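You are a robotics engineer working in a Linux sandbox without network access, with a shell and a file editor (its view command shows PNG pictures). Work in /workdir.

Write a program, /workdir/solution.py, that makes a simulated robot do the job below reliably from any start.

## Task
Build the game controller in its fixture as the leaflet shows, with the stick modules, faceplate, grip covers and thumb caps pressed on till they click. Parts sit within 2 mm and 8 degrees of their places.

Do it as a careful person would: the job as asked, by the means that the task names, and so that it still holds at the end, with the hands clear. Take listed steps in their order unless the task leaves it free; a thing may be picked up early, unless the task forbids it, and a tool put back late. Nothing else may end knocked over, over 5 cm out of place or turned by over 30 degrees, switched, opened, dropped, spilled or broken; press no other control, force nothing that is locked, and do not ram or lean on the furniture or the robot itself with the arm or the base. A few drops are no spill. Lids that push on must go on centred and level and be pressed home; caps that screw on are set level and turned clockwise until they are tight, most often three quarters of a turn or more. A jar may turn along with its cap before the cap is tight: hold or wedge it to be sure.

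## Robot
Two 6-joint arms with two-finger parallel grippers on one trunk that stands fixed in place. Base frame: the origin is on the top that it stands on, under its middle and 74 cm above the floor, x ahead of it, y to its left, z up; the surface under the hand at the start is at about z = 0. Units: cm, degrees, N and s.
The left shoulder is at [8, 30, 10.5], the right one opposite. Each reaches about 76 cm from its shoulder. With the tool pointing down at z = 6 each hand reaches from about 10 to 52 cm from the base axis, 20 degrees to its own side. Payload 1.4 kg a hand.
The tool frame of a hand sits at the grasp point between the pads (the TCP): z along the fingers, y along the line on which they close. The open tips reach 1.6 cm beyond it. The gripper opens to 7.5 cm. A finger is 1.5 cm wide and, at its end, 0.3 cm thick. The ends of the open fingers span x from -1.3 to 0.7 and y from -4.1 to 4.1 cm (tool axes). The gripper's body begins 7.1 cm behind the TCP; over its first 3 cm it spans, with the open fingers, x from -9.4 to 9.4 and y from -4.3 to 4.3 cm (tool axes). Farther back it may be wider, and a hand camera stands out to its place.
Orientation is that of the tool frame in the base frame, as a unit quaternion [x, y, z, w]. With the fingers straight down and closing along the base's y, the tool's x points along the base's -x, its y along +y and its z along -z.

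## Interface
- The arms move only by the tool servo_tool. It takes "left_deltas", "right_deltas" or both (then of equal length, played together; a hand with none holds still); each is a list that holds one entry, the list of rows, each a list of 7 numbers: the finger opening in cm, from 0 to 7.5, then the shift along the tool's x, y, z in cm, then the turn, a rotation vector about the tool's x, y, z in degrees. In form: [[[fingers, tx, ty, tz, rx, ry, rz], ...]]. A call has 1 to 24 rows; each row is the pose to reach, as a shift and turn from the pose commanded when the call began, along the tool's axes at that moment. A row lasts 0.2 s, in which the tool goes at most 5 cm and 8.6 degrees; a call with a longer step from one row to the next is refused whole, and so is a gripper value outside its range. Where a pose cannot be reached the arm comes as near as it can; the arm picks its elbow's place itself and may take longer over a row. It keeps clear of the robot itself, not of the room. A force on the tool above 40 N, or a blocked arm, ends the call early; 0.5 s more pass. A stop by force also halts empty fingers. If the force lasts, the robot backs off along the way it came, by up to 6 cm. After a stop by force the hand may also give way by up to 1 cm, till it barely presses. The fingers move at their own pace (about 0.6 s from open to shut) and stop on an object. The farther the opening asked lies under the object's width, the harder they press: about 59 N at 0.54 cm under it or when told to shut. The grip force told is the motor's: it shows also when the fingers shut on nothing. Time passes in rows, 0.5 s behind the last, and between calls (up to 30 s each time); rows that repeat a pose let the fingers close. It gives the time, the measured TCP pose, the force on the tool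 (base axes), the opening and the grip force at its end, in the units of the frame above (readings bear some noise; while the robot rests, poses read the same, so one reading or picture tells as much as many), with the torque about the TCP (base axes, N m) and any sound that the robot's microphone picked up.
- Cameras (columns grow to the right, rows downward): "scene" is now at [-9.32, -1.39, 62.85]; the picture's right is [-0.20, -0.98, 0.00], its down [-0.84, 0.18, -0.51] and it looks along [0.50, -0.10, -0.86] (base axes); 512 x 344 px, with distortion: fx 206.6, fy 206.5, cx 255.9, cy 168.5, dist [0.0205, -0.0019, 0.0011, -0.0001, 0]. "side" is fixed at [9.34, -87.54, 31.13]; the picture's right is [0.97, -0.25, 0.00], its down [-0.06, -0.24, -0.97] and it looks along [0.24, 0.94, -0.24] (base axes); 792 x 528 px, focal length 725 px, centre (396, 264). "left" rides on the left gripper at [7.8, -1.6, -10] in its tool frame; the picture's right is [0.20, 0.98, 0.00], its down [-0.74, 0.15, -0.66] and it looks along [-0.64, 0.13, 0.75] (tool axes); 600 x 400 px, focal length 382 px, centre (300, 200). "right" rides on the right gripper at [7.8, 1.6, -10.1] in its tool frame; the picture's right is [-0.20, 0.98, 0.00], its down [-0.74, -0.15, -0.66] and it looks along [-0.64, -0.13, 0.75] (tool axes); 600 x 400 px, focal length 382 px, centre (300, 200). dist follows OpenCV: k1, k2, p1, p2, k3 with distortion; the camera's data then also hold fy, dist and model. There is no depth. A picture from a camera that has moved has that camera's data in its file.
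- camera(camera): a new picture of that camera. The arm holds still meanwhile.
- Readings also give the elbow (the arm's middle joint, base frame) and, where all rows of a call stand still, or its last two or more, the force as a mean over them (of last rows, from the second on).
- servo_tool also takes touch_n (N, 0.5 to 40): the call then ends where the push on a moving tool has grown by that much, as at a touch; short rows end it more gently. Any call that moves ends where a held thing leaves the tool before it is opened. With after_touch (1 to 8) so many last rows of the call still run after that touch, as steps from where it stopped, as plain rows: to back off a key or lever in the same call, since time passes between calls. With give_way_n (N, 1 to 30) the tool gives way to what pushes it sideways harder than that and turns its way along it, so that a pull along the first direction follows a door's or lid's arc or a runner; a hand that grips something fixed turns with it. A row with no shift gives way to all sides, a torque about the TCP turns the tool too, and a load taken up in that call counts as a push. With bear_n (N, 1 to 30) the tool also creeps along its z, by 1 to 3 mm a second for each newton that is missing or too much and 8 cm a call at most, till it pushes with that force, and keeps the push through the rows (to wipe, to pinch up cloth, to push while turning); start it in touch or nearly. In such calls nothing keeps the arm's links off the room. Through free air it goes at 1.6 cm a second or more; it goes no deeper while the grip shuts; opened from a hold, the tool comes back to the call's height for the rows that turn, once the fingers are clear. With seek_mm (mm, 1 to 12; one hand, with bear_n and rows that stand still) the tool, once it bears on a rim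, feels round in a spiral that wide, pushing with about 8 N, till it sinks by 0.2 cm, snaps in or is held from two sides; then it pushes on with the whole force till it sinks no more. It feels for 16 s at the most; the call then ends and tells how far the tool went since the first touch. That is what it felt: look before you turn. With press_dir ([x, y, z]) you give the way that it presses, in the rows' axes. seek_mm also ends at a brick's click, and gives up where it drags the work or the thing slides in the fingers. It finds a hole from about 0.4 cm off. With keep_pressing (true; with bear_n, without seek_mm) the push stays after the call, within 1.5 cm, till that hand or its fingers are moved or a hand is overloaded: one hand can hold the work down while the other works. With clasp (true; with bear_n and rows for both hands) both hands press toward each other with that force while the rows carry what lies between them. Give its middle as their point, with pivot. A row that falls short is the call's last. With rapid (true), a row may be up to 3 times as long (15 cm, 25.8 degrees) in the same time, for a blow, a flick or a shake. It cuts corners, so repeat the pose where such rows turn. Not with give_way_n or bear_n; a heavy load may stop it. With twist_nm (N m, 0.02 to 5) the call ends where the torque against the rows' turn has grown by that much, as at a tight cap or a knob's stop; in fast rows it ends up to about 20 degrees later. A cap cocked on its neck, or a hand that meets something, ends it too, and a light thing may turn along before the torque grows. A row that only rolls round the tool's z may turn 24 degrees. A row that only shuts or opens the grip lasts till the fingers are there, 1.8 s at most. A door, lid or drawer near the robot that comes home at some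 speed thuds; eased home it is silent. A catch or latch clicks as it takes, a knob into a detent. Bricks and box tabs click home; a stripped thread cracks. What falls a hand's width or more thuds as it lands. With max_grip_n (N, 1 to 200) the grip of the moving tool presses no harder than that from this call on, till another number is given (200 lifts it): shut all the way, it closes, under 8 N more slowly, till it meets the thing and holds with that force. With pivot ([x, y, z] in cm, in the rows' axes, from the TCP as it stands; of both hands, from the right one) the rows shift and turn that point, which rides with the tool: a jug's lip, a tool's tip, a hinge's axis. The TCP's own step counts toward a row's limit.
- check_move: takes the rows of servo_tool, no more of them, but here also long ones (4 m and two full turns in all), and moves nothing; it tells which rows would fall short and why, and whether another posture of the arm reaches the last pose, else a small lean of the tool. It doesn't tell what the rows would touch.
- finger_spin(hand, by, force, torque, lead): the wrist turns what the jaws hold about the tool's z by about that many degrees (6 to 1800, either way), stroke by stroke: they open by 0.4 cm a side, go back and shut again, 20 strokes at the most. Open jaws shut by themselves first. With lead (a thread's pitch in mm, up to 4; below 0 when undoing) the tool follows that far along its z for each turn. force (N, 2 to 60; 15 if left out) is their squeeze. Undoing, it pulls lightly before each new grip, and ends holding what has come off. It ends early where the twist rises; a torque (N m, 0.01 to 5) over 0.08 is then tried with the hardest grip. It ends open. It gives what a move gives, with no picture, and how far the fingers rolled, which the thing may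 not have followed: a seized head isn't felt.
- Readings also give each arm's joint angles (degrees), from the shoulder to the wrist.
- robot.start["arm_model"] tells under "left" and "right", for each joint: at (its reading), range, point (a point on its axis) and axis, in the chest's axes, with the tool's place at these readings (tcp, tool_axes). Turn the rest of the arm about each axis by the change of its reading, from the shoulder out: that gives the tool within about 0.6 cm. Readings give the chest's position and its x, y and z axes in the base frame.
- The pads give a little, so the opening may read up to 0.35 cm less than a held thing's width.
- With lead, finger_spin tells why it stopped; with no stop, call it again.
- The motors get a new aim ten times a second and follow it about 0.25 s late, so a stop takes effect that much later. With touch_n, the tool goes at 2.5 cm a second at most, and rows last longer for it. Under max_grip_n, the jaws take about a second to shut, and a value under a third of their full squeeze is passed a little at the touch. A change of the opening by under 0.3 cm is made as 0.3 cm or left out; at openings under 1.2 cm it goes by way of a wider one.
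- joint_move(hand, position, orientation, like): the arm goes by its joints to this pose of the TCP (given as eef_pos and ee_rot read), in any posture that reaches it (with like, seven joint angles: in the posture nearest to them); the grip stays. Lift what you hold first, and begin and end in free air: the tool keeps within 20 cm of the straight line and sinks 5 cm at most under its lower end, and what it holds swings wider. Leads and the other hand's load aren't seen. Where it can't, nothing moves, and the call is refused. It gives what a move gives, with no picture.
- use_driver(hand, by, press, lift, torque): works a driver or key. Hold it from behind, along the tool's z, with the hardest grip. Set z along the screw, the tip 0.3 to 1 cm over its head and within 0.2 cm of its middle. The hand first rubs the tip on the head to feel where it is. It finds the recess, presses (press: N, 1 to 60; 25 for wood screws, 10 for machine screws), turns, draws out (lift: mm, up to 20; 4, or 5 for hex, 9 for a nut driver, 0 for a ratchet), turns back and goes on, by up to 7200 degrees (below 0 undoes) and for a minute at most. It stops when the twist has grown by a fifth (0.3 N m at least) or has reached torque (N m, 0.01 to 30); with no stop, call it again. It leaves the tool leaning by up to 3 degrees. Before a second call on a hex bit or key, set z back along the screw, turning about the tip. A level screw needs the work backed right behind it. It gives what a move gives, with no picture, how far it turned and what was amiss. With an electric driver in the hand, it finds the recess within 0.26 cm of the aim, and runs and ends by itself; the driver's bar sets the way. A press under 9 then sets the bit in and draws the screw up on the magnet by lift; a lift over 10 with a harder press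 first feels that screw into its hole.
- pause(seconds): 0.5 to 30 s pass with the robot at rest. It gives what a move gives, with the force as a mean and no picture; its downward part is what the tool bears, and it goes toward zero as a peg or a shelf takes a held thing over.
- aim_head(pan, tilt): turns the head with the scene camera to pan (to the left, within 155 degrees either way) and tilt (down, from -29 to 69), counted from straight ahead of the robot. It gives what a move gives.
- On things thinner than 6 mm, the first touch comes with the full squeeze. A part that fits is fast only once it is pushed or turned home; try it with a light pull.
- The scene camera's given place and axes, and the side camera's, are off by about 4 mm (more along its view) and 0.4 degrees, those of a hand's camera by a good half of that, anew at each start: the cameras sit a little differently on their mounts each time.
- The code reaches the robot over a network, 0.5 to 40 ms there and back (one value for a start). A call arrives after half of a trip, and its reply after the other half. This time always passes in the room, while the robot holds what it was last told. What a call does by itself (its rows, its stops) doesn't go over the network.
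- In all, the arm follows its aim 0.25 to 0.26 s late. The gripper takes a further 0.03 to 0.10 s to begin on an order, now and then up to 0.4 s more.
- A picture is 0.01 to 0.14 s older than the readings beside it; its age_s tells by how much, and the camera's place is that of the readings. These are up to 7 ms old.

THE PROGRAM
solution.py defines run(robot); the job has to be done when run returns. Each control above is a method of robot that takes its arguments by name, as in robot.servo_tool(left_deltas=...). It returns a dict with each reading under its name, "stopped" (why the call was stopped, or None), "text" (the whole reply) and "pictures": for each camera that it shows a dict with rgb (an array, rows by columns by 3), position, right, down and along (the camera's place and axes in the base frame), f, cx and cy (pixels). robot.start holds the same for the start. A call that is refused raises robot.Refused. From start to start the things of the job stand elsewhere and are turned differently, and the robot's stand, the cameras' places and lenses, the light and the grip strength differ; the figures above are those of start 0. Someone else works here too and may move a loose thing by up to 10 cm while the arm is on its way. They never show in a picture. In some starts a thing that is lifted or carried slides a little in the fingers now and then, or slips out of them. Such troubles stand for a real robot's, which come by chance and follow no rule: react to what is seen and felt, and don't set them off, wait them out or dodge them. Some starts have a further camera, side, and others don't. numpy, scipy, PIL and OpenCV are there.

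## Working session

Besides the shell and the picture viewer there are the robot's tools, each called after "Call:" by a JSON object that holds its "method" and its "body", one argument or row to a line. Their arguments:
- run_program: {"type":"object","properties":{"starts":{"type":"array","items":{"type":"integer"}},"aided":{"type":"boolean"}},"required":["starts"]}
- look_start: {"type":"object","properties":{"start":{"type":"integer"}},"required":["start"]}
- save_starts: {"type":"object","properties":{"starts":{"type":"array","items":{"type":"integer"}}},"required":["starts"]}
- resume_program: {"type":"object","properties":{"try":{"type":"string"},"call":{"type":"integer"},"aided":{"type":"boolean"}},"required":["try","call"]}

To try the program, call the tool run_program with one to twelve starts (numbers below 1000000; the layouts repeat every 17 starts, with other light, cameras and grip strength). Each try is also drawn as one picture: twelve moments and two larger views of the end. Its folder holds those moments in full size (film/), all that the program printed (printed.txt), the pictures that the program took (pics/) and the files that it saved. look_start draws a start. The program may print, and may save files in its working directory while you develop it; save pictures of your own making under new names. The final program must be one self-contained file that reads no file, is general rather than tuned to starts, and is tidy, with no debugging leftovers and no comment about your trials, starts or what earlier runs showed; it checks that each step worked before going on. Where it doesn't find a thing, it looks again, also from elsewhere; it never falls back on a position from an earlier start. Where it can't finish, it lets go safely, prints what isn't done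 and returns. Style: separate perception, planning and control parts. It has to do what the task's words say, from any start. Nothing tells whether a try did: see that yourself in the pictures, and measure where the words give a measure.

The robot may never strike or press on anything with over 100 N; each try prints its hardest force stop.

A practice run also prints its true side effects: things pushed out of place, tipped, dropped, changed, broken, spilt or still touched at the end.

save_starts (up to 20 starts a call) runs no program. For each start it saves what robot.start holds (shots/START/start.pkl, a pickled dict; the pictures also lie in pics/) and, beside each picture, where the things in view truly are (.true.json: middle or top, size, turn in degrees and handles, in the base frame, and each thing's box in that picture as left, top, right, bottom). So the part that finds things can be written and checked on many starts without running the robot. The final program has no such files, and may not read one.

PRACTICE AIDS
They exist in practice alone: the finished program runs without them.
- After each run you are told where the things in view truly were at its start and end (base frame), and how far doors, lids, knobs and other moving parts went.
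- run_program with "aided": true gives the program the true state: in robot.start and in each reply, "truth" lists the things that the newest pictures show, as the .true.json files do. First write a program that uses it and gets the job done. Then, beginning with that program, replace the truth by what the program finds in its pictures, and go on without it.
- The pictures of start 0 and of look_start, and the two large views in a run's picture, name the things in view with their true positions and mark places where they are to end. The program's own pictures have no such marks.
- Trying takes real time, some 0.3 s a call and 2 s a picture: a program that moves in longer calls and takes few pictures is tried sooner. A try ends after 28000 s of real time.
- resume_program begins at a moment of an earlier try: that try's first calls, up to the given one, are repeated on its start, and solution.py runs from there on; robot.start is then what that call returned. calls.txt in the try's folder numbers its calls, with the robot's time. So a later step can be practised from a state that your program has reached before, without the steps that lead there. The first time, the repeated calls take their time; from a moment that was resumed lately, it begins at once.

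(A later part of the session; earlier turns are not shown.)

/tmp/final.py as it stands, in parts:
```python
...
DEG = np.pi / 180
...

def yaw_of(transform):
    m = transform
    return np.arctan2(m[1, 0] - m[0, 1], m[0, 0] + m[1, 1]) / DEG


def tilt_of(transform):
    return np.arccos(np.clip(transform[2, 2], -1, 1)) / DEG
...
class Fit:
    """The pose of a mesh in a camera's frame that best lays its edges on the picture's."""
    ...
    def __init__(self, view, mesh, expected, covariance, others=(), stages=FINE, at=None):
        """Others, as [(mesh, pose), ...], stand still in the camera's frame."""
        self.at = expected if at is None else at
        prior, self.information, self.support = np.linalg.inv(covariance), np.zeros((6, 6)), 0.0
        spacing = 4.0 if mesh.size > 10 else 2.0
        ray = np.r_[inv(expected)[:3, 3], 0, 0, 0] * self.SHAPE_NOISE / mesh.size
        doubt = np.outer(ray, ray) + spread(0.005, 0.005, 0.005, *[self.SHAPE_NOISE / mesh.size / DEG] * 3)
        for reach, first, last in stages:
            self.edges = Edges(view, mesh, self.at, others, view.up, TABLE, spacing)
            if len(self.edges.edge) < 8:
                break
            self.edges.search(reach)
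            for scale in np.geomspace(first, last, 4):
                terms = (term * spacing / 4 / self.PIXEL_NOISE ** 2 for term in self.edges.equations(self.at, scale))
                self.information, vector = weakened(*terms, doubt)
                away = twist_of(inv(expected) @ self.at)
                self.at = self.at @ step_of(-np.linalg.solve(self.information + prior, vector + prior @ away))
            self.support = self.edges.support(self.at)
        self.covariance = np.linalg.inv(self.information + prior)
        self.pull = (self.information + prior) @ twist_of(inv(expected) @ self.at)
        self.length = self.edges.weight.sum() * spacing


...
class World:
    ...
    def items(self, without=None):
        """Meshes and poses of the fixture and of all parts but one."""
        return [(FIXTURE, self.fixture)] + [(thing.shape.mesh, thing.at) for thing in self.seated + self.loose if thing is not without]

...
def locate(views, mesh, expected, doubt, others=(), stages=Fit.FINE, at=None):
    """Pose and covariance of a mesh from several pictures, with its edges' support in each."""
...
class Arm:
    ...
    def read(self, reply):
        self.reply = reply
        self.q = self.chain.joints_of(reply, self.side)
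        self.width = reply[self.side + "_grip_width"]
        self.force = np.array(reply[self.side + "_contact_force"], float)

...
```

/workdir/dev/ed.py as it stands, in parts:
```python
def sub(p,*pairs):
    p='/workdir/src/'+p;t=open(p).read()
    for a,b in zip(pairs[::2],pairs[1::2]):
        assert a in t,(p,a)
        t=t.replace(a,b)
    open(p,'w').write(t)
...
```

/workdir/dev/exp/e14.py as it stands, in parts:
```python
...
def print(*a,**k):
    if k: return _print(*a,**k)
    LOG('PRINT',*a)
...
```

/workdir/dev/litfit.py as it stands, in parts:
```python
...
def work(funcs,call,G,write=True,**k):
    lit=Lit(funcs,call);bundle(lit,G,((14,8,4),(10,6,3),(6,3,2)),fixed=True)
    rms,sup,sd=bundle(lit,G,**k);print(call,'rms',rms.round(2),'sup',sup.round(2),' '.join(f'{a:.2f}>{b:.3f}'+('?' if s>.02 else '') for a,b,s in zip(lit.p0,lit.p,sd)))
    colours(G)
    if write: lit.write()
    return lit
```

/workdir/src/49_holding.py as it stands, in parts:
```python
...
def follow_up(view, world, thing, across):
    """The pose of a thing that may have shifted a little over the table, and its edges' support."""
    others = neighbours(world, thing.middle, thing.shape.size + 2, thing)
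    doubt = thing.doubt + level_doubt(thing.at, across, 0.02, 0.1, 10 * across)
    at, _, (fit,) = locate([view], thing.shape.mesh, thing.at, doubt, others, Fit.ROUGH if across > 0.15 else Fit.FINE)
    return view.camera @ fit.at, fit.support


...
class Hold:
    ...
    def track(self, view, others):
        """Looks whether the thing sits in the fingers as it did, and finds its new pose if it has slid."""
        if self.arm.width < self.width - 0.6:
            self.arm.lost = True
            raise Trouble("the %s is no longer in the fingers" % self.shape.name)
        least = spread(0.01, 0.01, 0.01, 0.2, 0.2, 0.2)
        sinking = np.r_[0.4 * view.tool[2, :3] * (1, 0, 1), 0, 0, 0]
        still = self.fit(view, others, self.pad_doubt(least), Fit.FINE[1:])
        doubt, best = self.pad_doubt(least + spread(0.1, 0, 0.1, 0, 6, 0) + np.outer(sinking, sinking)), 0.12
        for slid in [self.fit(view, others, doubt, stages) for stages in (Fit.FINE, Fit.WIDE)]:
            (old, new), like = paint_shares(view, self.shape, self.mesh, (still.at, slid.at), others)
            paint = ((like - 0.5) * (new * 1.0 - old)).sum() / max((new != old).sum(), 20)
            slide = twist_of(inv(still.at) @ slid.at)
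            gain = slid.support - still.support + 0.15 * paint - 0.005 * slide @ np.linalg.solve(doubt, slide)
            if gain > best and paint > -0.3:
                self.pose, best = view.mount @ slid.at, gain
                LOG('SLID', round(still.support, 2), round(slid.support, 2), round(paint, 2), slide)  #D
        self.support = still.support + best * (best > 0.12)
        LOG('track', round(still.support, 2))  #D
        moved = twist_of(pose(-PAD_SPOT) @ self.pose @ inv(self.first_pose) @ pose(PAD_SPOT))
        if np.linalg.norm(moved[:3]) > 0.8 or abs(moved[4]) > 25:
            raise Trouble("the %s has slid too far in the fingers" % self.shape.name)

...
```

```bash
cd /workdir; cat src/60_arm.py src/70_bench.py
```

```text
# =====================================================================================
# Control, part 1: moving one soft arm whose joints stick and slip
# =====================================================================================


class Trouble(Exception):
    """A step did not go as planned."""


def short_rows(reply):
    """The numbers of the rows that a reply tells to be out of reach."""
    listed = re.search(r"row ([\d, ]+)\(row", reply["text"])
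    return [int(number) for number in listed[1].split(",")] if listed else []


class Arm:
    """Commands are made in joint space, where friction can be allowed for joint by joint."""

    DRAG = np.array([0.52, 1.17, 0.92, 0.67, 0.72, 0.66])
    BREAKAWAY = np.array([0.85, 1.85, 1.45, 0.9, 0.9, 0.8])
    YIELD = np.array([0.55, 0.7, 0.75, 0.52, 0.5, 0.5])
    SCATTER = 0.07
    STIFFNESS = np.array([1.4, 1.4, 1.4, 0.7, 0.2, 0.2])

    def __init__(self, robot, side):
        start = robot.start
        self.robot, self.side = robot, side
        self.chain = Chain(start["arm_model"][side], pose(start["chest position"], np.array(start["chest axes"]).T))
        self.calibration = Calibration(self.chain, inv(read_pose(start, side)) @ camera_pose(start["pictures"][side]))
        self.bias = np.array([0.0, -0.1, -0.2, 0.1, 0.0, 0.0])
        self.breakaway = np.array([self.BREAKAWAY, self.BREAKAWAY])
        self.opening, self.lost, self.clicks = OPEN, False, 0
        self.park = self.drawn_in(0)
        self.read(start)
        self.aim = self.q.copy()

    def drawn_in(self, outward):
        """Readings with the hand raised near the base, which is turned outward by an angle."""
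        return np.array([outward * np.sign(self.chain.points[0, 1]) * self.chain.axes[0, 2], -5.0, 100.0, 80.0, 90.0, 0.0])

    def read(self, reply):
        self.reply = reply
        self.q = self.chain.joints_of(reply, self.side)
        self.width = reply[self.side + "_grip_width"]
        self.force = np.array(reply[self.side + "_contact_force"], float)

    def tool(self):
        return self.calibration.tool(self.q, self.strain())

    def strain(self):
        return self.aim - self.q - self.bias

    def rest(self):
        """Makes the robot's own aim the pose that it has, so that rows can be counted from there. Says if it did."""
        target = self.chain.forward(self.q)[0]
        self.aim = self.q.copy()
        try:
            self.read(self.robot.joint_move(hand=self.side, position=target[:3, 3].tolist(),
                                            orientation=Rotation.from_matrix(target[:3, :3]).as_quat().tolist()))
        except self.robot.Refused:
            return False
        return True

    def rows(self, aims):
        """The robot's rows for joint aims. Their rotation vectors go on smoothly beyond half a turn."""
        steps = inv(self.chain.forward(self.aim)[0]) @ self.chain.forward(aims)[0]
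        vectors = rotvec(steps[:, :3, :3])
        for before, vector in zip(vectors, vectors[1:]):
            vector += 360 * unit(vector) * np.round((before - vector) @ unit(vector) / 360)
        return np.c_[np.full(len(steps), self.opening), steps[:, :3, 3], vectors].tolist()

    def send(self, aims, **options):
        """Plays joint aims, one a row, and counts the clicks that are heard."""
        aims = np.array(aims)
        for first in range(0, len(aims), 24):
            part = aims[first:first + 24]
            try:
                self.read(self.robot.servo_tool(**{self.side + "_deltas": [self.rows(part)]}, rapid=True, **options))
            except self.robot.Refused as refusal:
                raise Trouble("a move of the %s arm was refused: %s" % (self.side, refusal))
            self.aim, self.clicks = part[-1], self.clicks + self.reply["text"].count("snap")
            if self.reply["stopped"] or len(part) in short_rows(self.reply):
                reason = self.reply["stopped"] or "out of reach"
                self.lost = "left the tool" in reason
                self.recover(not self.lost)
                raise Trouble("the %s arm was stopped: %s" % (self.side, reason))

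    def recover(self, blocked):
        """After a stop, when the robot's aim is no longer known: rises if need be, and takes a new aim."""
        if not blocked and self.rest():
            return
        for _ in range(3):
            up = read_pose(self.reply, self.side)[2, :3]
            rows = [[self.opening, *(up * height), 0.0, 0.0, 0.0] for height in (1.0, 2.0, 3.0, 3.0)]
            self.read(self.robot.servo_tool(**{self.side + "_deltas": [rows]}))
            if self.rest():
                break

    def look(self):
        picture = self.robot.camera(camera=self.side)["pictures"][self.side]
        return HandView(picture, self.calibration, self.q, self.strain(), self.width)

    def aims_along(self, waypoints, speed, smooth=False):
        """Aims that go through joint waypoints, leading each joint by its friction, and end unstrained."""
        stops, aims, sense = np.vstack([self.q, waypoints]), [], np.zeros(6)
        for leg in [stops] if smooth else zip(stops, stops[1:]):
            def at(shares):
                return np.transpose([np.interp(shares, np.linspace(0, 1, len(leg)), joint) for joint in np.transpose(leg)])

            tools = self.chain.forward(at(np.linspace(0, 1, 7)))[0]
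            length, turning = np.linalg.norm(np.reshape([*map(offset_between, tools, tools[1:])], (-1, 2, 3)), axis=2).sum(0)
            share = np.linspace(0, 1, int(1.3 * max(length, turning / 3.2, np.abs(leg[-1] - leg[0]).max() / 2.5) / speed) + 3)
            path = at(share - 0.6 * np.sin(2 * np.pi * share) / (2 * np.pi))
            for before, after in zip(path, path[1:]):
                sense = np.clip(sense + (after - before) / 0.15, -1, 1)
                aims.append(after + self.bias + self.DRAG * sense)
        return np.array(aims + aims[-1:] * 2 + [stops[-1] + self.bias])

    def follow(self, waypoints, speed=4.0, smooth=False):
        self.send(self.aims_along(waypoints, speed, smooth))

    def would_miss(self, waypoints, then=()):
        """Which of 24 aims, along these waypoints and then at some more, the robot says it would not reach."""
        aims = self.aims_along(waypoints, 2.0)
        aims = np.vstack([aims[np.linspace(0, len(aims) - 2, 25 - len(then)).astype(int)[1:]], *then])
        try:
            return short_rows(self.robot.check_move(**{self.side + "_deltas": [self.rows(aims)]}))
        except self.robot.Refused:
            return []

    def hindrance(self, tool):
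        """How many of eight nudges the robot would cut short at a pose, to keep the hand off its body. Infinite if it can't get there."""
        above, there = self.calibration.joints(np.array([flat(z=3.0) @ tool, tool]))[0]
        pulls = [q + self.BREAKAWAY * (0, up, out, out, 0, 0) for q in (above, there) for up, out in product((-1, 1), repeat=2)]
        missed = self.would_miss([np.r_[above[0], self.park[1:5], above[5]], above], [above, there] + pulls)
        return np.inf if {15, 16} & set(missed) else sum(row > 16 for row in missed)

    def nudge(self, change):
        """Small joint steps, made by a short pull beyond each joint's breakaway."""
        before, sense, moving = self.q, np.sign(change), change != 0
        way = (sense > 0).astype(int), np.arange(6)
        pull = sense * self.breakaway[way] + change / self.YIELD
        self.send([before + self.bias + pull, before + self.bias + change])
        missing = np.clip((change - (self.q - before)) * sense / self.YIELD, -0.3, 0.3)
        self.breakaway[way] += np.where(moving, 0.35 * missing, 0)
        self.breakaway = np.clip(self.breakaway, 0.4 * self.BREAKAWAY, 2.2 * self.BREAKAWAY)

    def set_fingers(self, opening, **options):
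        self.opening, self.lost = min(opening, OPEN), False
        self.send([self.aim], **options)

    def jacobian(self, point):
        """True shift of a point that rides with the tool, and turn, for a degree of each joint."""
        moved = self.calibration.tool(self.q + 0.1 * np.eye(6)) @ inv(self.calibration.tool(self.q))
        return np.vstack([(carried(moved, point[None])[:, 0] - point).T, rotvec(moved[:, :3, :3]).T]) / 0.1

    def shift_to(self, tool, speed=2.0):
        """Goes straight to a tool pose nearby, or as near as the joints allow."""
        start = self.calibration.tool(self.q)
        count = 1 + int(np.linalg.norm(tool[:3, 3] - start[:3, 3]) / 2)
        tools = [start @ step_of(twist_of(inv(start) @ tool) * (k + 1) / count) for k in range(count)]
        self.follow([self.calibration.nearest_joints(tool) for tool in tools], speed, smooth=True)

    def rise(self, height, speed=1.0):
        self.shift_to(flat(z=height) @ self.calibration.tool(self.q), speed)

    def trim(self, carried_pose, goal, tolerance, above=0.0, tries=4):
        """Nudges the fewest joints till a pose in the tool frame is at its goal, or a dip above it. Says if it was."""
        for attempt in range(tries):
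            at = self.tool() @ carried_pose
            jacobian = self.jacobian(at[:3, 3])
            along_dip = np.eye(6) - np.outer(jacobian[:, 1] / jacobian[2, 1] * (1, 1, 0, 1, 1, 1), np.eye(6)[2]) * (above > 0)
            error = (along_dip @ offset_between(at, goal) + (0, 0, above, 0, 0, 0)) / tolerance
            jacobian = along_dip @ jacobian / np.array(tolerance)[:, None]
            LOG('trim', np.round(error, 1))  #D
            if error @ error < 1.5:
                return attempt == 0
            options = []
            for chosen in list(product((0, 1), repeat=6))[1:]:
                part = jacobian * chosen
                change = np.linalg.solve(part.T @ part + 0.5 * np.eye(6), part.T @ error)
                options.append((np.sum((part @ change - error) ** 2) + np.sum((part * self.SCATTER) ** 2), change))
            change = min(options, key=lambda option: option[0])[1]
            self.nudge(change / max(1.0, np.abs(change).max() / 1.5))
        return False

    def dip(self, point, depth):
        """Lowers a point by the shoulder alone, while the other joints stick. Returns how far it sank."""
        before, rate = self.q[1], -self.jacobian(point)[2, 1]
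        aim = self.aim.copy()
        aim[1] = before + self.bias[1] + max(self.DRAG[1] + depth / rate, self.breakaway[1, 1] + 0.2)
        self.send([aim] * 2)
        aim[1] = self.q[1] + self.bias[1]
        self.send([aim])
        return (self.q[1] - before) * rate

    def press(self, point, forces):
        """Pushes a point straight down, harder and harder till something clicks. Says if it did."""
        lead = -self.jacobian(point)[2] / DEG / 100 / self.STIFFNESS
        base, clicks = self.q + self.bias + (0, self.DRAG[1], 0, 0, 0, 0), self.clicks
        for last, force in zip((0, *forces), forces):
            self.send([base + lead * newtons for newtons in (*np.linspace(last, force, 4)[1:], force)])
            LOG('press', force, self.force)  #D
            if self.clicks > clicks:
                break
        self.send([self.aim + share * (self.q + self.bias - self.aim) for share in (0.4, 0.8, 1.0)])
        return self.clicks > clicks
# =====================================================================================
# Control, part 2: getting about the table and looking at it
# =====================================================================================


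class Bench:
    """The two arms and the world. One arm works at a time while the other is parked."""

    def __init__(self, robot):
        self.robot, self.chance = robot, np.random.default_rng(1)
        self.arms = [Arm(robot, side) for side in ("left", "right")]
        self.world, self.working, self.views = None, None, []

    def other(self, arm):
        return self.arms[arm is self.arms[0]]

    def space(self, arm, without=None):
        return Space(arm, self.other(arm), self.world.heights(without))

    def take_turn(self, arm):
        if self.working not in (None, arm):
            self.park()

    def travel(self, arm, q, opening, hold=None, speed=4.0):
        """Goes to these readings. The fingers get narrower before that, but wider only after it."""
        if opening < arm.opening:
            arm.set_fingers(opening)
        for way in islice(self.space(arm, hold and hold.thing).routes(q, hold.points() if hold else ()), 5):
            missed = arm.would_miss(way)
            if min(missed, default=24) >= 22 and 24 not in missed:
                self.working = arm
                arm.follow(way, speed)
                if opening > arm.opening:
                    arm.set_fingers(opening)
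                return
            LOG('would miss', missed)  #D
            if 24 in missed:
                break
        raise Trouble("the %s arm has no free way" % arm.side)

    def go(self, arm, q, opening=OPEN):
        self.take_turn(arm)
        self.travel(arm, q, opening)

    def park(self):
        arm = self.working
        for _ in range(3):
            try:
                self.travel(arm, arm.park, OPEN, speed=5.0)
                self.working = None
                return
            except Trouble:
                arm.recover(True)
        raise Trouble("the %s arm can't be parked" % arm.side)

    def get_bearings(self):
        """Finds the fixture and the large things with the head camera, looking past the arms, and parks these."""
        heads = [HeadView(self.robot.start["pictures"]["scene"])]
        for arm in self.arms:
            arm.rest()
        for outward, pans in ((-25, (35, -35)), (0, (-35, 35, 0))):
            for arm in self.arms:
                arm.follow([arm.drawn_in(outward)])
            for pan in pans:
                self.robot.aim_head(pan=pan, tilt=52)
                heads.append(HeadView(self.robot.camera(camera="scene")["pictures"]["scene"]))
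        score, fixture = max((spot_fixture(head) for head in (heads[0], *heads[-3:])), key=lambda found: found[0])
        if score < 0.4:
            raise Trouble("the fixture was not found")
        tone = measure_table_tone(heads, fixture)
        for head in heads:
            head.table_tone = tone
        self.heads = heads  #D
        bases = [arm.chain.points[0] for arm in self.arms]
        self.world = World(fixture, backdrop_heights(heads, fixture, bases), bases)
        for arm in self.arms:
            space = self.space(arm)
            for outward in range(5, 45, 5):
                if not space.is_free(arm.drawn_in(outward + 5)):
                    break
                arm.park = arm.drawn_in(outward)
            arm.follow([arm.park])

    def calibrate(self, arm, count=10):
        """Learns an arm's errors from views of the bare fixture in postures that differ widely."""
        calibration, fixture, views = arm.calibration, self.world.fixture, []
        space, turns = self.space(arm), attitudes(range(0, 360, 15), range(-30, 46, 15), (-20, 0, 20))
        tried = []
        while len(views) < count and len(tried) < 3 * count:
            rough = len(views) < 2
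            q, tools = viewpoints(arm, space, apply(fixture, (0.5, 0, 2)), (26, 32) if rough else (17, 21, 26), turns)
            steepness = -(tools @ calibration.camera())[:, 2, 2]
            if views:
                merit = 30 * steepness + np.min([np.linalg.norm((q - old) * (1, 1, 1, 1, 1, 0.35), axis=1) for old in tried], 0)
            else:
                merit = 100 * steepness - 0.3 * np.abs(q[:, 4:] - (90, 0)).sum(1) + self.chance.normal(0, 5 * len(tried), len(q))
            merit -= 1000 * np.maximum(0.45 - steepness, 0) + 1000 * (tools[:, 2, 3] < (9 if rough else 5))
            if not len(q):
                break
            tried.append(q[merit.argmax()])
            try:
                self.go(arm, tried[-1], (OPEN, 4.5, 1.5)[len(views) % 3])
            except Trouble:
                continue
            view = arm.look()
            fit = search_fixture(view, fixture)
            if fit.support > 0.45:
                views.append(view)
                calibration.learn(view.q, view.strain, fixture @ inv(fit.at), carried_doubt(fit.at, fit.covariance))
                calibration.solve()
        if len(views) < 3:
            raise Trouble("the %s hand's camera did not find the fixture" % arm.side)
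        calibration.mount = measure_mount(views)
        calibration.solve()
        for view in views:
            view.place()
        calibration.table_tone = measure_table_tone(views, fixture)
        self.views += views

    def look_over(self, points, limit):
        """Takes pictures that together show these points of the table."""
        plan = plan_survey({arm: self.space(arm) for arm in self.arms}, self.views[0], points, limit, self.chance)
        views = []
        while plan:
            arm, q = plan.pop(np.argmin([np.abs(q - arm.q).max() + 1000 * (arm is not self.working) for arm, q in plan]))
            with suppress(Trouble):
                self.go(arm, q)
                views.append(arm.look())
        return views
```

```bash
cd /workdir; cat src/80_skills.py src/90_job.py
```

```text
# =====================================================================================
# Control, part 3: taking parts, putting them down and seating them
# =====================================================================================

GRIP_N, CLICK_FORCES = 30.0, (12, 20, 26, 32)


class Assembler(Bench):
    """What an arm can do with a part."""

    def __init__(self, robot):
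        super().__init__(robot)
        self.hold, self.tried = None, []

    def clicked(self):
        """Whether a click was heard since the present part was last taken."""
        return any(arm.clicks for arm in self.arms)

    def forget_clicks(self):
        for arm in self.arms:
            arm.clicks = 0

    def is_guided(self, thing, step):
        return step.guides(inv(self.world.fixture) @ thing.at)

    def is_home(self, thing, step):
        return self.clicked() if step.clicks else step.holds(inv(self.world.fixture) @ thing.at)

    def look_closely(self, arm, thing):
        """Up to two pictures of a thing from different sides."""
        place, turns = thing.middle, attitudes(range(0, 360, 15), range(-40, 51, 10), (-25, 0, 25))
        q, tools = viewpoints(arm, self.space(arm), place, np.array((13, 16, 20, 26, 33)) + 0.4 * thing.shape.size, turns, row=0.25)
        eyes = (tools @ arm.calibration.camera())[:, :3, 3] - place
        sides = unit(eyes)
        sights = place + np.linspace(0.06, 0.8, 30)[:, None] * eyes[:, None]
        hidden = Space.over((self.world.heights(thing), CELL), sights) < 0
        merit = -0.05 * np.linalg.norm(eyes, axis=1) - 3 * np.maximum(0.72 - sides[:, 2], 0) - 2 * hidden
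        merit += self.chance.normal(0, 0.03, len(q))
        views = []
        for _ in range(min(10, len(q))):
            apart = [np.minimum(np.linalg.norm(sides - unit(view.camera[:3, 3] - place), axis=1), 0.7) for view in views]
            best = np.argmax(merit + 2 * sum(apart) - 0.004 * np.abs(q - arm.q).max(1))
            merit[np.abs(q - q[best]).max(1) < 15] -= 10
            with suppress(Trouble):
                self.go(arm, q[best])
                views.append(arm.look())
            if len(views) == 2:
                break
        return views

    def inspect(self, thing, step, least, trusted=True):
        """Finds a thing's exact pose from close by. Says if it is there; if not, it is forgotten.

        A trusted thing needs less evidence if it is found just where it was known to be.
        """
        world, shape = self.world, thing.shape
        at_seat = np.linalg.norm(thing.middle - apply(world.fixture @ step.seat, shape.middle)) < 2.0
        arm = self.working if at_seat and self.working else self.planner(thing, step).handiest_arm()
        views = self.look_closely(arm, thing) or self.look_closely(self.other(arm), thing)
        found = Search(world, views, thing, thing.middle, 1.0).examine(shape, thing.middle)
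        LOG('inspect', round(found.score, 2), found.middle - thing.middle, round(tilt_of(found.at), 1))  #D
        if at_seat and views:
            sights = [sight_in_seat(view, world, thing, step) for view in views]
            if np.mean([sight.score for sight in sights]) > max(found.score - 0.1, 0.4):
                found, least = max(sights, key=lambda sight: sight.score), 0.4
        agrees = np.linalg.norm(found.middle - thing.middle) < 0.3 and turned_apart(shape, found.at, thing.at) < 15
        if found.score < min(least, 0.36 if agrees and trusted else 1.0):
            world.loose.remove(thing)
            return False
        thing.at, thing.doubt = found.at, found.doubt
        return True

    def handicaps(self, arm, grasps):
        """Extra costs for grasps like those with which this step has failed."""
        costs = np.zeros(len(grasps.costs))
        for move in self.tried:
            if move.arm is arm:
                costs += 1.0 + 3.0 * (np.einsum("kij,ij->k", grasps.tools[:, :3, :3], move.grasp.tools[:3, :3]) > 2.9)
        return costs

    def planner(self, thing, step, loosely=False):
        return Planner(self.world, {arm: self.space(arm, thing) for arm in self.arms}, thing, step, self.handicaps, loosely)

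    def vet(self, planner, best):
        """The best of a planner's moves with its cost and the opening with which to go there, unless none beats the one given.

        Where the hand comes near the robot's body, the robot is asked too. Narrow fingers need less room there.
        """
        for _ in range(25):
            move = planner.best()
            if move is None or move.cost >= best[0]:
                break
            arm = move.arm
            self.take_turn(arm)
            for handicap, opening in ((0, min(move.opening + 1.0, OPEN)), (3, float(move.grasp.widths) + 0.6)):
                arm.set_fingers(opening)
                gap = planner.spaces[arm].gaps(arm.calibration.joints(move.tool)[0], move.tool, opening)
                hindrance = 0 if gap > 4.5 else arm.hindrance(move.tool)
                LOG('MOVE', move.arm.side, round(move.cost, 1), planner.thing.middle, 'pitch', round(np.arcsin(-move.tool[2, 0]) / DEG), 'w', round(float(move.grasp.widths), 2), 'LOOSE' * move.grasp.loose, round(opening, 1), 'gap', round(float(gap), 1), hindrance, move.goal[:2, 3] if move.detour else '', round(tilt_of(move.goal)))  #D
                best = min(best, (move.cost + handicap + 5 * hindrance, move, opening), key=lambda option: option[0])
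                if hindrance == 0:
                    break
            if best[0] == move.cost:
                break
            planner.rule_out(move)
        return best

    def plan(self, thing, step):
        """The best move toward the seat, and the opening with which to go there."""
        best = self.vet(self.planner(thing, step), (np.inf, None, None))
        if best[0] > 2 * LOOSE_COST and not thing.shape.round:
            best = self.vet(self.planner(thing, step, loosely=True), best)
        if np.isinf(best[0]):
            raise Trouble("no way was found to take the %s" % thing.shape.name)
        return best[1:]

    def pick(self, thing, move, opening):
        """Comes down over a thing by sight, grips it and lifts it."""
        arm, grasp, shape = move.arm, inv(thing.at) @ move.tool, thing.shape
        rise = max(apply(thing.at, shape.hull)[:, 2].max(), PART_HEIGHT) + 0.8 - lowest(move.tool, FINGERTIPS)
        self.go(arm, arm.calibration.nearest_joints(flat(z=rise) @ move.tool), opening)
        for across, least in ((0.4, 0.38), (0.1, 0.27)):
            at, support = follow_up(arm.look(), self.world, thing, across)
            LOG('follow', round(support, 2), offset_between(arm.tool(), at @ grasp))  #D
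            if support < least:
                self.world.mirages.append(Thing(shape, thing.at))
                raise Trouble("the %s is not seen where it was" % shape.name)
            thing.at = at
            if across > 0.1:
                arm.set_fingers(min(move.opening, opening))
                arm.trim(pose(PAD_SPOT), flat(z=rise) @ at @ grasp @ pose(PAD_SPOT), (0.15, 0.15, 0.6, 3, 3, 3))
                arm.shift_to(flat(z=0.08) @ at @ grasp, 1.0)
        for slack in (0.07, 0.11, 0.18):
            arm.trim(pose(PAD_SPOT), at @ grasp @ pose(PAD_SPOT), (slack, slack, slack, 1.5, 1.5, 1.5))
        arm.set_fingers(shape.squeeze * move.grasp.widths if shape.squeeze < 1 else 0.0, max_grip_n=GRIP_N)
        LOG('grip', arm.width, float(move.grasp.widths), arm.reply[arm.side + '_grasp_force'])  #D
        hold = Hold(arm, thing, move.grasp, arm.look(), self.world)
        LOG('hold', round(hold.support, 2), twist_of(hold.pose @ move.grasp.tools))  #D
        if not (arm.width > 0.3 if move.grasp.loose else -0.5 < arm.width - hold.width < 0.3 and hold.support > 0.3):
            raise Trouble("the fingers missed the %s" % shape.name)
        self.hold = hold
        self.forget_clicks()
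        if shape.stand and at[2, 3] > shape.stand:
            raise_to(self.world.mounts, STAND_ROOM, at)
        arm.rise(PART_HEIGHT + 0.8, 2.0)

    def carry(self, at):
        """Brings the held thing to a pose."""
        hold, arm = self.hold, self.hold.arm
        q, reached = arm.calibration.joints(at @ inv(hold.pose), 2.0)
        if not reached:
            raise Trouble("the %s can't be brought there as it is held" % hold.shape.name)
        self.travel(arm, q, arm.opening, hold, 3.0)

    def observe(self):
        """Looks at the fixture and at what is held. Returns the fixture's pose as the arm reckons it."""
        view, hold = self.working.look(), self.hold
        fixture = sight_fixture(view, self.world, [(hold.mesh, view.tool @ hold.pose)] if hold else [])
        if hold:
            hold.track(view, [(self.world.assembly(), fixture)])
        return fixture

    def let_go(self, play):
        hold, arm = self.hold, self.hold.arm
        hold.thing.at, self.hold = arm.tool() @ hold.pose, None
        arm.set_fingers(max(hold.width, arm.width) + play)
        arm.rise(3.0)

    def lower(self, points, height):
        """Dips till the lowest of these points of the tool frame is at a height, or something is met."""
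        arm, stalled = self.working, False
        for _ in range(9):
            left = lowest(arm.tool(), points) - height
            if left < 0.12:
                break
            depth = np.clip(left, 0.35, 0.5)
            stalls = arm.dip(apply(arm.tool(), points.mean(0)), depth + 0.3 * stalled) < 0.5 * depth
            if stalls and (stalled or left < 0.22):
                break
            stalled = stalls

    def put_down(self, spot):
        hold, arm = self.hold, self.hold.arm
        self.carry(flat(z=PART_HEIGHT + 0.8) @ spot)
        with suppress(Trouble):
            hold.track(arm.look(), neighbours(self.world, spot[:3, 3], hold.shape.size + 6, hold.thing))
        arm.shift_to(flat(z=0.4) @ spot @ inv(hold.pose), 1.0)
        self.lower(apply(hold.pose, hold.shape.hull), lowest(spot, hold.shape.hull) - 0.5)
        self.let_go(1.2)

    def line_up(self, seat, step):
        """Trims the held part by sight till it hangs a dip above its seat's entry. Returns the seat's pose."""
        hold, arm = self.hold, self.hold.arm
        radius = step.shape.size / 2 * DEG
        tolerance = np.array((0.03, 0.03, 0.16, *[min(1.2, 0.06 / radius)] * 2, 30 if step.shape.round else min(1.2, 0.03 / radius)))
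        for slack in np.linspace(1, 2.5, 12):
            goal = self.observe() @ seat
            error = twist_of(inv(goal) @ arm.tool() @ hold.pose)
            if error[2] > step.entry + 1.0 or np.abs(error[3:5]).max() > 3:
                arm.shift_to(flat(z=step.entry + 0.4) @ goal @ inv(hold.pose), 1.0)
            elif arm.trim(hold.pose, flat(z=step.entry) @ goal, slack * tolerance, 0.3):
                break
        return goal

    def insert(self, step, seat):
        """Lets the held part into a seat, given in the fixture's frame, and lets go. A firm part that clicks is pressed first.

        Where the part comes down on the seat's rim, that shows by how much its height in the fingers was misjudged.
        """
        hold, arm, soft = self.hold, self.hold.arm, step.shape.squeeze < 1
        self.carry(self.world.fixture @ flat(z=step.entry + 2.0) @ seat)
        for _ in range(5):
            goal = self.line_up(seat, step)
            self.lower(hold.pose[None, :3, 3], goal[2, 3] + (0.2 if soft else -0.2 if step.clicks else step.release - 0.06))
            tool = inv(self.observe()) @ arm.tool()
            off = twist_of(inv(seat) @ tool @ hold.pose)
            across, depth = np.hypot(*off[:2]), step.entry - off[2]
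            grounded = Space.over(self.space(arm, hold.thing).close, apply(self.world.fixture @ tool, hand_points(hold.width))) < 0.05
            LOG('LOWERED', off, step.entry, Space.over(self.space(arm, hold.thing).close, apply(self.world.fixture @ tool, hand_points(hold.width))).round(2))  #D
            if not step.clicks:
                done = across < 0.2 and depth > (0.11 if grounded else np.clip(step.entry - step.release - 0.12, 0.11, 0.36))
            elif soft:
                done = self.clicked() or across < (0.25 if depth > 0.3 else 0.15)
            else:
                done = self.clicked() or across < 0.2 and depth > -0.1 and arm.press(goal[:3, 3], CLICK_FORCES)
            if done:
                return self.let_go(0.5)
            if step.clicks and not soft and depth > step.entry + 0.15:
                break
            if abs(depth) < 0.36 and not (soft or grounded):
                hold.misjudged(0.75 * depth)
            arm.rise(1.5)
        raise Trouble("the %s does not go in" % hold.shape.name)

    def check(self, thing, step):
        """Says if a thing that the hand has just left is plainly seen in its seat."""
        self.working.set_fingers(OPEN)
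        sight = sight_in_seat(self.working.look(), self.world, thing, step)
        if sight.score < 0.5 or not self.is_guided(sight, step):
            return False
        thing.at, thing.doubt = sight.at, sight.doubt
        return True

    def push_home(self, thing, step):
        """Pushes down on a part in its seat with shut fingers: till it clicks, or lightly if it is not to click."""
        for point in step.pushes:
            point = apply(inv(self.world.fixture) @ thing.at, point)
            push = plan_push({arm: self.space(arm) for arm in self.arms}, apply(self.world.fixture, point))
            if push is None or self.is_home(thing, step):
                continue
            arm, tool, touch = push
            self.go(arm, arm.calibration.nearest_joints(flat(z=2.0) @ tool), 3.0)
            goal = pose(apply(self.observe(), point), tool[:3, :3])
            arm.set_fingers(0.0, max_grip_n=GRIP_N)
            arm.shift_to(flat(z=0.5) @ goal @ pose(-touch), 1.0)
            arm.trim(pose(touch), goal, (0.06, 0.06, 0.15, 5, 5, 5), 0.35, 8)
            self.lower(touch[None], goal[2, 3] - step.entry - 0.2)
            LOG('PUSH', apply(arm.tool(), touch) - goal[:3, 3])  #D
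            if not self.is_home(thing, step):
                arm.press(goal[:3, 3], CLICK_FORCES if step.clicks else (6,))
            LOG('PUSHED', self.clicked(), apply(arm.tool(), touch) - goal[:3, 3])  #D
            arm.rise(3.0)
            if not step.clicks:
                self.check(thing, step)

    def set_aside(self):
        """Puts what the hand holds on a free spot, upright if it is held about so."""
        hold, arm = self.hold, self.hold.arm
        arm.rise(1.5)
        at = arm.tool() @ hold.pose
        lying = hold.shape.rests[0] if tilt_of(at) < 30 else pose(rotation=at[:3, :3])
        lying = flat(z=-lowest(lying, hold.shape.hull)) @ lying
        spots = free_spots(self.world.heights(hold.thing), hold.shape, [arm], 8)
        places = np.array([flat(*spot, yaw) @ lying for spot in spots for yaw in range(0, 360, 30)]).reshape(-1, 4, 4)
        costs = handling_costs(arm, self.space(arm, hold.thing), flat(z=0.3) @ places @ inv(hold.pose), hold.width + 1.2, 3.0, 0.0)
        if np.isinf(costs).all():
            raise Trouble("there is no room to put the %s down" % hold.shape.name)
        costs += 0.1 * np.linalg.norm(places[:, :3, 3] - at[:3, 3], axis=1) + self.chance.normal(0, 0.3, len(costs))
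        self.put_down(places[costs.argmin()])

    def free_hand(self):
        """After a trouble: sets down whatever the working hand still holds, and clears the hand."""
        arm = self.working
        for _ in range(3):
            if self.hold and not arm.lost and not self.clicked():
                with suppress(Trouble):
                    self.set_aside()
        if self.hold:
            self.hold.thing.at = arm.tool() @ self.hold.pose
            self.world.loose.remove(self.hold.thing)
            self.hold = None
        if arm:
            with suppress(Trouble):
                arm.set_fingers(max(arm.opening, arm.width + 0.5))
                arm.rise(3.0)
# =====================================================================================
# The job
# =====================================================================================

MISHAPS = (Trouble, ValueError, IndexError, cv2.error)


class Job(Assembler):
    """Goes through the leaflet, and sets things right when a step fails."""

    def prepare(self):
        self.get_bearings()
        for arm in self.arms:
            self.calibrate(arm)
        views = self.look_over(self.world.search_area(self.arms), 24)
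        self.survey = views  #D
        self.world.trays = find_trays(views)
        identify(self.world, views, self.missing())
        LOG('missing', [shape.name for shape in self.missing()])  #D

    def missing(self):
        """The shapes of the parts whose places are not known."""
        shapes = [step.shape for step in STEPS]
        for thing in self.world.loose + self.world.seated:
            if thing.shape in shapes:
                shapes.remove(thing.shape)
        return shapes

    def search(self, shape, last, radius, afresh):
        """Looks for a shape round where it last was, or with no radius for all that is missing, everywhere."""
        area, self.world.hints = self.world.search_area(self.arms), []
        if radius:
            near = last.middle
            views = self.look_over(area[np.linalg.norm(area[:, :2] - near[:2], axis=1) < radius], radius // 2)
            identify(self.world, views, [shape], near, radius)
        else:
            views = self.look_over(area, 24)
            if afresh:
                self.world.loose, self.world.mirages = [], []
            identify(self.world, views, self.missing())
        LOG('SEARCHED', radius, [thing.middle for thing in self.world.loose if thing.shape is shape], [(thing.middle, round(thing.score, 2)) for thing in self.world.hints if thing.shape is shape])  #D

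    def find(self, step, last):
        """A loose part for a step, seen from close by. The one last worked on comes before its twin."""
        world, shape = self.world, step.shape
        if last in world.loose and self.inspect(last, step, 0.5):
            return last
        twins = list(world.loose)
        for level, radius in enumerate((13, 25, None, None) if last else (0, None, None)):
            if radius != 0:
                self.search(shape, last, radius, level == (3 if last else 2))
            least = 0.5 if radius is not None else 0.45
            hints = sorted((hint for hint in world.hints if hint.shape is shape), key=lambda hint: -hint.score)
            things = [thing for thing in world.loose if thing.shape is shape and (thing not in twins or radius is None)]
            for thing in things:
                if self.inspect(thing, step, least):
                    return thing
            for hint in islice((hint for hint in hints if not any(overlap(hint, other) for other in world.loose)), 3):
                world.loose.append(hint)
                if self.inspect(hint, step, least, False):
                    return hint
        return None

    def advance(self, thing, step, retake):
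        """Takes a thing one move nearer to its seat. Says if it got there, and then pushes it home if need be."""
        if not self.is_guided(thing, step) or retake and not self.is_home(thing, step):
            move, opening = self.plan(thing, step)
            self.tried.append(move)
            self.pick(thing, move, opening)
            if move.detour:
                self.put_down(move.goal)
                self.tried.pop()
                return False
            self.insert(step, inv(self.world.fixture) @ move.goal)
            if not (step.clicks and self.clicked() or self.check(thing, step)):
                return False
        self.push_home(thing, step)
        return True

    def do(self, step):
        """Seats a step's part, looking anew after each move that did not get it there."""
        world, self.tried, retake = self.world, [], False
        self.forget_clicks()
        thing = next((thing for thing in world.loose if thing.shape is step.shape), None)
        for _ in range(12):
            try:
                before = thing and thing.at
                thing = self.find(step, thing)
                if thing is None:
                    break
                if before is not None:
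                    thing.keep_way_up(before)
                arrived = self.advance(thing, step, retake)
            except MISHAPS as mishap:
                LOG('MISHAP', traceback.format_exc() if not isinstance(mishap, Trouble) else '')  #D
                print("Starting again on the %s: %s" % (step.shape.name, mishap))
                self.free_hand()
                arrived = False
            retake = arrived
            if arrived and self.is_home(thing, step):
                thing.at = world.fixture @ step.nearest_seat(inv(world.fixture) @ thing.at)
                world.loose.remove(thing)
                world.seated.append(thing)
                return
        raise Trouble("the %s %s" % (step.shape.name, "could not be seated" if thing else "was not found"))


def run(robot):
    job, left = Job(robot), list(STEPS)
    try:
        job.prepare()
        while left:
            job.do(left[0])
            left.pop(0)
        print("Done: all parts are seated.")
    except MISHAPS as mishap:
        print("Stopped, as %s. Not done: %s." % (mishap, ", ".join(step.shape.name for step in left)))
    if job.working:
        with suppress(Trouble):
            job.park()
```

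```bash
cd /workdir; cat dev/build.py; cat dev/mk2.sh; cat dev/exp/e14.py | head -80; python3 dev/build.py /tmp/final.py; wc /tmp/final.py
cat > /tmp/unused.py <<'E'
import ast, sys, collections
src=open('/tmp/final.py').read()
t=ast.parse(src)
loads=collections.Counter()
attr_loads=collections.Counter(); attr_stores=collections.defaultdict(list)
for n in ast.walk(t):
    if isinstance(n,ast.Name) and isinstance(n.ctx,ast.Load): loads[n.id]+=1
    if isinstance(n,ast.Attribute):
        if isinstance(n.ctx,ast.Load): attr_loads[n.attr]+=1
        else: attr_stores[n.attr].append(n.lineno)
for n in t.body:
    names=[]
    if isinstance(n,(ast.FunctionDef,ast.ClassDef)): names=[n.name]
    elif isinstance(n,ast.Assign):
        names=[x.id for tg in n.targets for x in ast.walk(tg) if isinstance(x,ast.Name)]
    elif isinstance(n,(ast.Import,ast.ImportFrom)): names=[a.asname or a.name for a in n.names]
    for k in names:
        if not loads[k]: print('unused global',k,n.lineno)
    if isinstance(n,ast.ClassDef):
        for m in n.body:
            ms=[m.name] if isinstance(m,ast.FunctionDef) else [x.id for tg in getattr(m,'targets',[]) for x in ast.walk(tg) if isinstance(x,ast.Name)]
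            for k in ms:
                if not attr_loads[k] and not loads[k] and not k.startswith('__'): print('unused member',n.name,k)
for k,v in attr_stores.items():
    if not attr_loads[k]: print('attr never read',k,v)
for f in ast.walk(t):
    if isinstance(f,ast.FunctionDef):
        st={x.id for x in ast.walk(f) if isinstance(x,ast.Name) and isinstance(x.ctx,ast.Store)}|{a.arg for a in f.args.args}
        ld={x.id for x in ast.walk(f) if isinstance(x,ast.Name) and isinstance(x.ctx,ast.Load)}
        for k in st-ld-{'_','self'}: print('unused local',f.name,k,f.lineno)
print(max(len(l) for l in src.splitlines()), sum(len(l)>140 for l in src.splitlines()))
E
python3 /tmp/unused.py; grep -n "LOG\|SHOW\|#D\|traceback\|open(" /tmp/final.py
```

```text
import glob,re,sys
t='\n\n'.join(open(f).read() for f in sorted(glob.glob('/workdir/src/*.py')))
t=''.join(l for l in t.splitlines(True) if not l.rstrip().endswith('#D'))
open(sys.argv[1] if len(sys.argv)>1 else '/workdir/solution.py','w').write(t)
#!/bin/bash
(cat /workdir/src/*.py; echo "import pickle,time,sys,os"; for f in "$@"; do cat /workdir/dev/exp/$f.py; done) > /workdir/solution.py
_print=print
def print(*a,**k):
    if k: return _print(*a,**k)
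    LOG('PRINT',*a)
def run(robot):
    robot=Counted(robot);k0=0;RESUME=None
    #RESUME
    if RESUME:
        r,k0=RESUME;b=restore(robot,pickle.load(open(f'/workdir/runs/{r}/state{k0}.pkl','rb')),Job)
    else: b=Job(robot)
    k=-1
    try:
        if not RESUME: b.prepare()
        for k,st in list(enumerate(STEPS))[k0:]:
            pickle.dump(state(b),open(f'state{k}.pkl','wb'));LOG('=====',k,st.shape.name)
            b.do(st)
        _print('done')
    except MISHAPS as t:
        _print(k,t);LOG(traceback.format_exc())
    finally:
        try: b.working and b.park()
        except Trouble: _print('unparked')
        save(b);import resource;_print(round(time.time()-T00),resource.getrusage(0).ru_maxrss//1000,'MB')
  2773  17004 142717 /tmp/final.py
unused global yaw_of 85
attr never read length [799]
attr never read force [2077]
unused local follow_up at 1579
146 6
```

```bash
cd /workdir/dev; grep -ln "yaw_of\|\.length\|\.force" *.py exp/*.py; cat exp/x.py | head -80
cat > /tmp/e.py <<'E'
from ed import *
sub('10_geometry.py','''def yaw_of(transform):
    m = transform
    return np.arctan2(m[1, 0] - m[0, 1], m[0, 0] + m[1, 1]) / DEG


''','')
sub('10_geometry.py','''import re
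from contextlib''','''"""Builds the game controller in its fixture, part by part in the leaflet's order.

Geometry and The things: the shapes of fingers, fixture and parts, and each part's seat.
Perception: fits these shapes to the pictures, to calibrate the arms, find the parts and check the work.
Planning: chooses viewpoints, routes, arms and grasps, with a detour where a part lies awkwardly.
Control: moves the soft arms finely, and takes, seats and presses the parts.
The job: goes through the steps, and sets things right where one fails.
"""

import re
from contextlib''')
sub('30_fitting.py','''        self.length = self.edges.weight.sum() * spacing
''','')
sub('60_arm.py','''        self.force = np.array(reply[self.side + "_contact_force"], float)
''','''        self.force = np.array(reply[self.side + "_contact_force"], float)  #D
''')
sub('49_holding.py','''    at, _, (fit,) = locate([view], thing.shape.mesh, thing.at, doubt, others, Fit.ROUGH if across > 0.15 else Fit.FINE)
''','''    (fit,) = locate([view], thing.shape.mesh, thing.at, doubt, others, Fit.ROUGH if across > 0.15 else Fit.FINE)[2]
''')
sub('49_holding.py','''        self.support = still.support + best * (best > 0.12)
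''','')
E
PYTHONPATH=. python3 /tmp/e.py
cat >> exp/x.py <<'E'
def yaw_of(m): return np.arctan2(m[1, 0] - m[0, 1], m[0, 0] + m[1, 1]) / DEG
E
sed -i "s#^open(sys#t=re.sub(r'\\\\n{4,}','\\\\n\\\\n\\\\n',t)\nopen(sys#" build.py; cat build.py; python3 build.py /tmp/final.py; python3 /tmp/unused.py; awk 'length>135{print FILENAME": "FNR": "length}' /tmp/final.py | wc -l
```

```text
h2.py
i2.py
m3.py
sv.py
sv2.py
t0.py
exp/e12.py
exp/x.py
import traceback
T00=time.time()
np.set_printoptions(precision=2,suppress=True,linewidth=250,legacy='1.25')
_log=open('log.txt','w');NCALL=[0];SHOTS=[]
def LOG(*a): print(NCALL[0],*a,file=_log,flush=True)
def packed(v): return dict(pic=dict(rgb=v.rgb,f=v.f,cx=v.centre[0]+.5,cy=v.centre[1]+.5),q=v.q,strain=v.strain,width=v.opening,side=v.side,call=v.call)
def SHOW(view,fit):
    im=view.rgb[...,::-1].copy();im=(255*np.clip(im/220,0,1)**.75).astype(np.uint8);im=cv2.resize(im,None,fx=2,fy=2,interpolation=cv2.INTER_CUBIC);e=fit.edges
    if len(e.edge)>=8:
        for q,w in zip(view.project(apply(fit.at,e.points))*2+.5,e.residuals(fit.at,1.5)[1]/np.maximum(e.weight,1e-6)): cv2.circle(im,tuple(int(v) for v in q*8),8,(0,255,0) if w>.35 else (0,0,255),-1,cv2.LINE_AA,3)
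    cv2.imwrite(f'fit_{NCALL[0]:04d}.jpg',im[::-1,::-1])
_look=Arm.look
def _l(arm):
    v=_look(arm);v.opening=arm.width;v.side=arm.side;v.call=NCALL[0];SHOTS.append(packed(v));return v
Arm.look=_l
SENDS=[];_send=Arm.send
def _s(arm,aims,**k):
    q0,a0=arm.q.copy(),arm.aim.copy();r=_send(arm,aims,**k);J=arm.chain.jacobian(arm.q)
    SENDS.append(dict(call=NCALL[0],side=arm.side,kind=sys._getframe(1).f_code.co_name,q0=q0,a0=a0,aims=np.array(aims)[-4:],n=len(aims),q1=arm.q.copy(),brk=arm.breakaway.copy(),wt=arm.calibration.weight_torques(arm.q),
        tau=J[:3].T/DEG/100@arm.force+J[3:].T@np.array(arm.reply[arm.side+'_ft_torque'])));return r
Arm.send=_s
HOLDS=[];_hi,_ht=Hold.__init__,Hold.track
def _rec(h,view,world,kind,**k): HOLDS.append(dict(kind=kind,call=view.call,shape=h.shape.name,usual=h.pose.copy(),width=h.width,camera=view.camera,mount=view.mount,loose=[(t.shape.name,t.at) for t in world.loose if t is not h.thing],seated=[(t.shape.name,t.at) for t in world.seated],**k))
WORLD=[None]
def _i(h,arm,thing,grasp,view,world): WORLD[0]=world;at=thing.at.copy();_hi(h,arm,thing,grasp,view,world);_rec(h,view,world,'grip',at=at,tools=grasp.tools)
def _k(h,view,world,*a): _rec(h,view,WORLD[0],'track',fixture=world[0][1] if world else None);return _ht(h,view,world,*a)
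Hold.__init__,Hold.track=_i,_k
_ti=Trouble.__init__
def _t(s,m): LOG('TROUBLE',m);_ti(s,m)
Trouble.__init__=_t
def cals(b): return {a.side:(a.calibration.values,a.calibration.mount,a.calibration.sightings,a.calibration.table_tone) for a in b.arms}
class Counted:
    def __init__(s,r): s.r=r;s.start=r.start;s.Refused=r.Refused
    def __getattr__(s,n):
        f=getattr(s.r,n)
        def g(**k):
            o=f(**k);NCALL[0]+=1
            for l in o['text'].split('\n'):
                if n!='camera' and l and not l.startswith(('left_','right_','chest','head pan','time_s')) and 'joints allow' not in l and 'every row is in' not in l and 'stops so far' not in l: LOG('  >>',l[:250])
            return o
        return g
def state(b):
    w=b.world;th=lambda L:[(t.shape.name,t.at,t.doubt) for t in L]
    return dict(call=NCALL[0],cal=cals(b),arms=[{k:v for k,v in a.__dict__.items() if k not in('robot','chain','calibration','reply')} for a in b.arms],working=b.working and b.working.side,fixture=w.fixture,backdrop=w.backdrop,trays=w.trays,mounts=w.mounts.astype(np.float16),loose=th(w.loose),seated=th(w.seated),C=[packed(b.views[0])],start={k:v for k,v in b.robot.start.items()})
def restore(robot,D,cls=None):
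    class R: start=D['start']
    b=(cls or Assembler)(R);sh={s.shape.name:s.shape for s in STEPS};b.robot=robot;robot.start=D['start']
    for a,d in zip(b.arms,D['arms']):
        a.__dict__.update(d);a.robot=robot;c=a.calibration;c.values,c.mount,c.sightings,c.table_tone=D['cal'][a.side]
        if a.side==D['working']: b.working=a
    w=b.world=World(D['fixture'],D['backdrop'],[a.chain.points[0] for a in b.arms]);w.trays=D['trays'];w.mounts=D.get('mounts',w.mounts).astype(np.float32)
    w.loose,w.seated=([Thing(sh[n],at,d) for n,at,d in D[k]] for k in('loose','seated'))
    s=D['C'][0];v=HandView(s['pic'],next(a for a in b.arms if a.side==s['side']).calibration,s['q'],s['strain'],s['width']);v.opening=s['width'];v.side=s['side'];v.call=0;b.views=[v];NCALL[0]=D['call']
    return b
def save(b):
    if b.world: pickle.dump(dict(state(b),S=[packed(v) for v in getattr(b,'survey',[])],C=[packed(v) for v in b.views],shots=SHOTS,sends=SENDS,holds=HOLDS),open('D.pkl','wb'))
import glob,re,sys
t='\n\n'.join(open(f).read() for f in sorted(glob.glob('/workdir/src/*.py')))
t=''.join(l for l in t.splitlines(True) if not l.rstrip().endswith('#D'))
t=re.sub(r'\n{4,}','\n\n\n',t)
open(sys.argv[1] if len(sys.argv)>1 else '/workdir/solution.py','w').write(t)
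146 6
16
```

```bash
cd /workdir/dev; ./mk2.sh x e14; python3 -c "
import ast;ast.parse(open('/workdir/solution.py').read())"; for s in 87 76 101 75 79 90; do echo $s $((s%17)); done
```

```text
87 2
76 8
101 16
75 7
79 11
90 5
```

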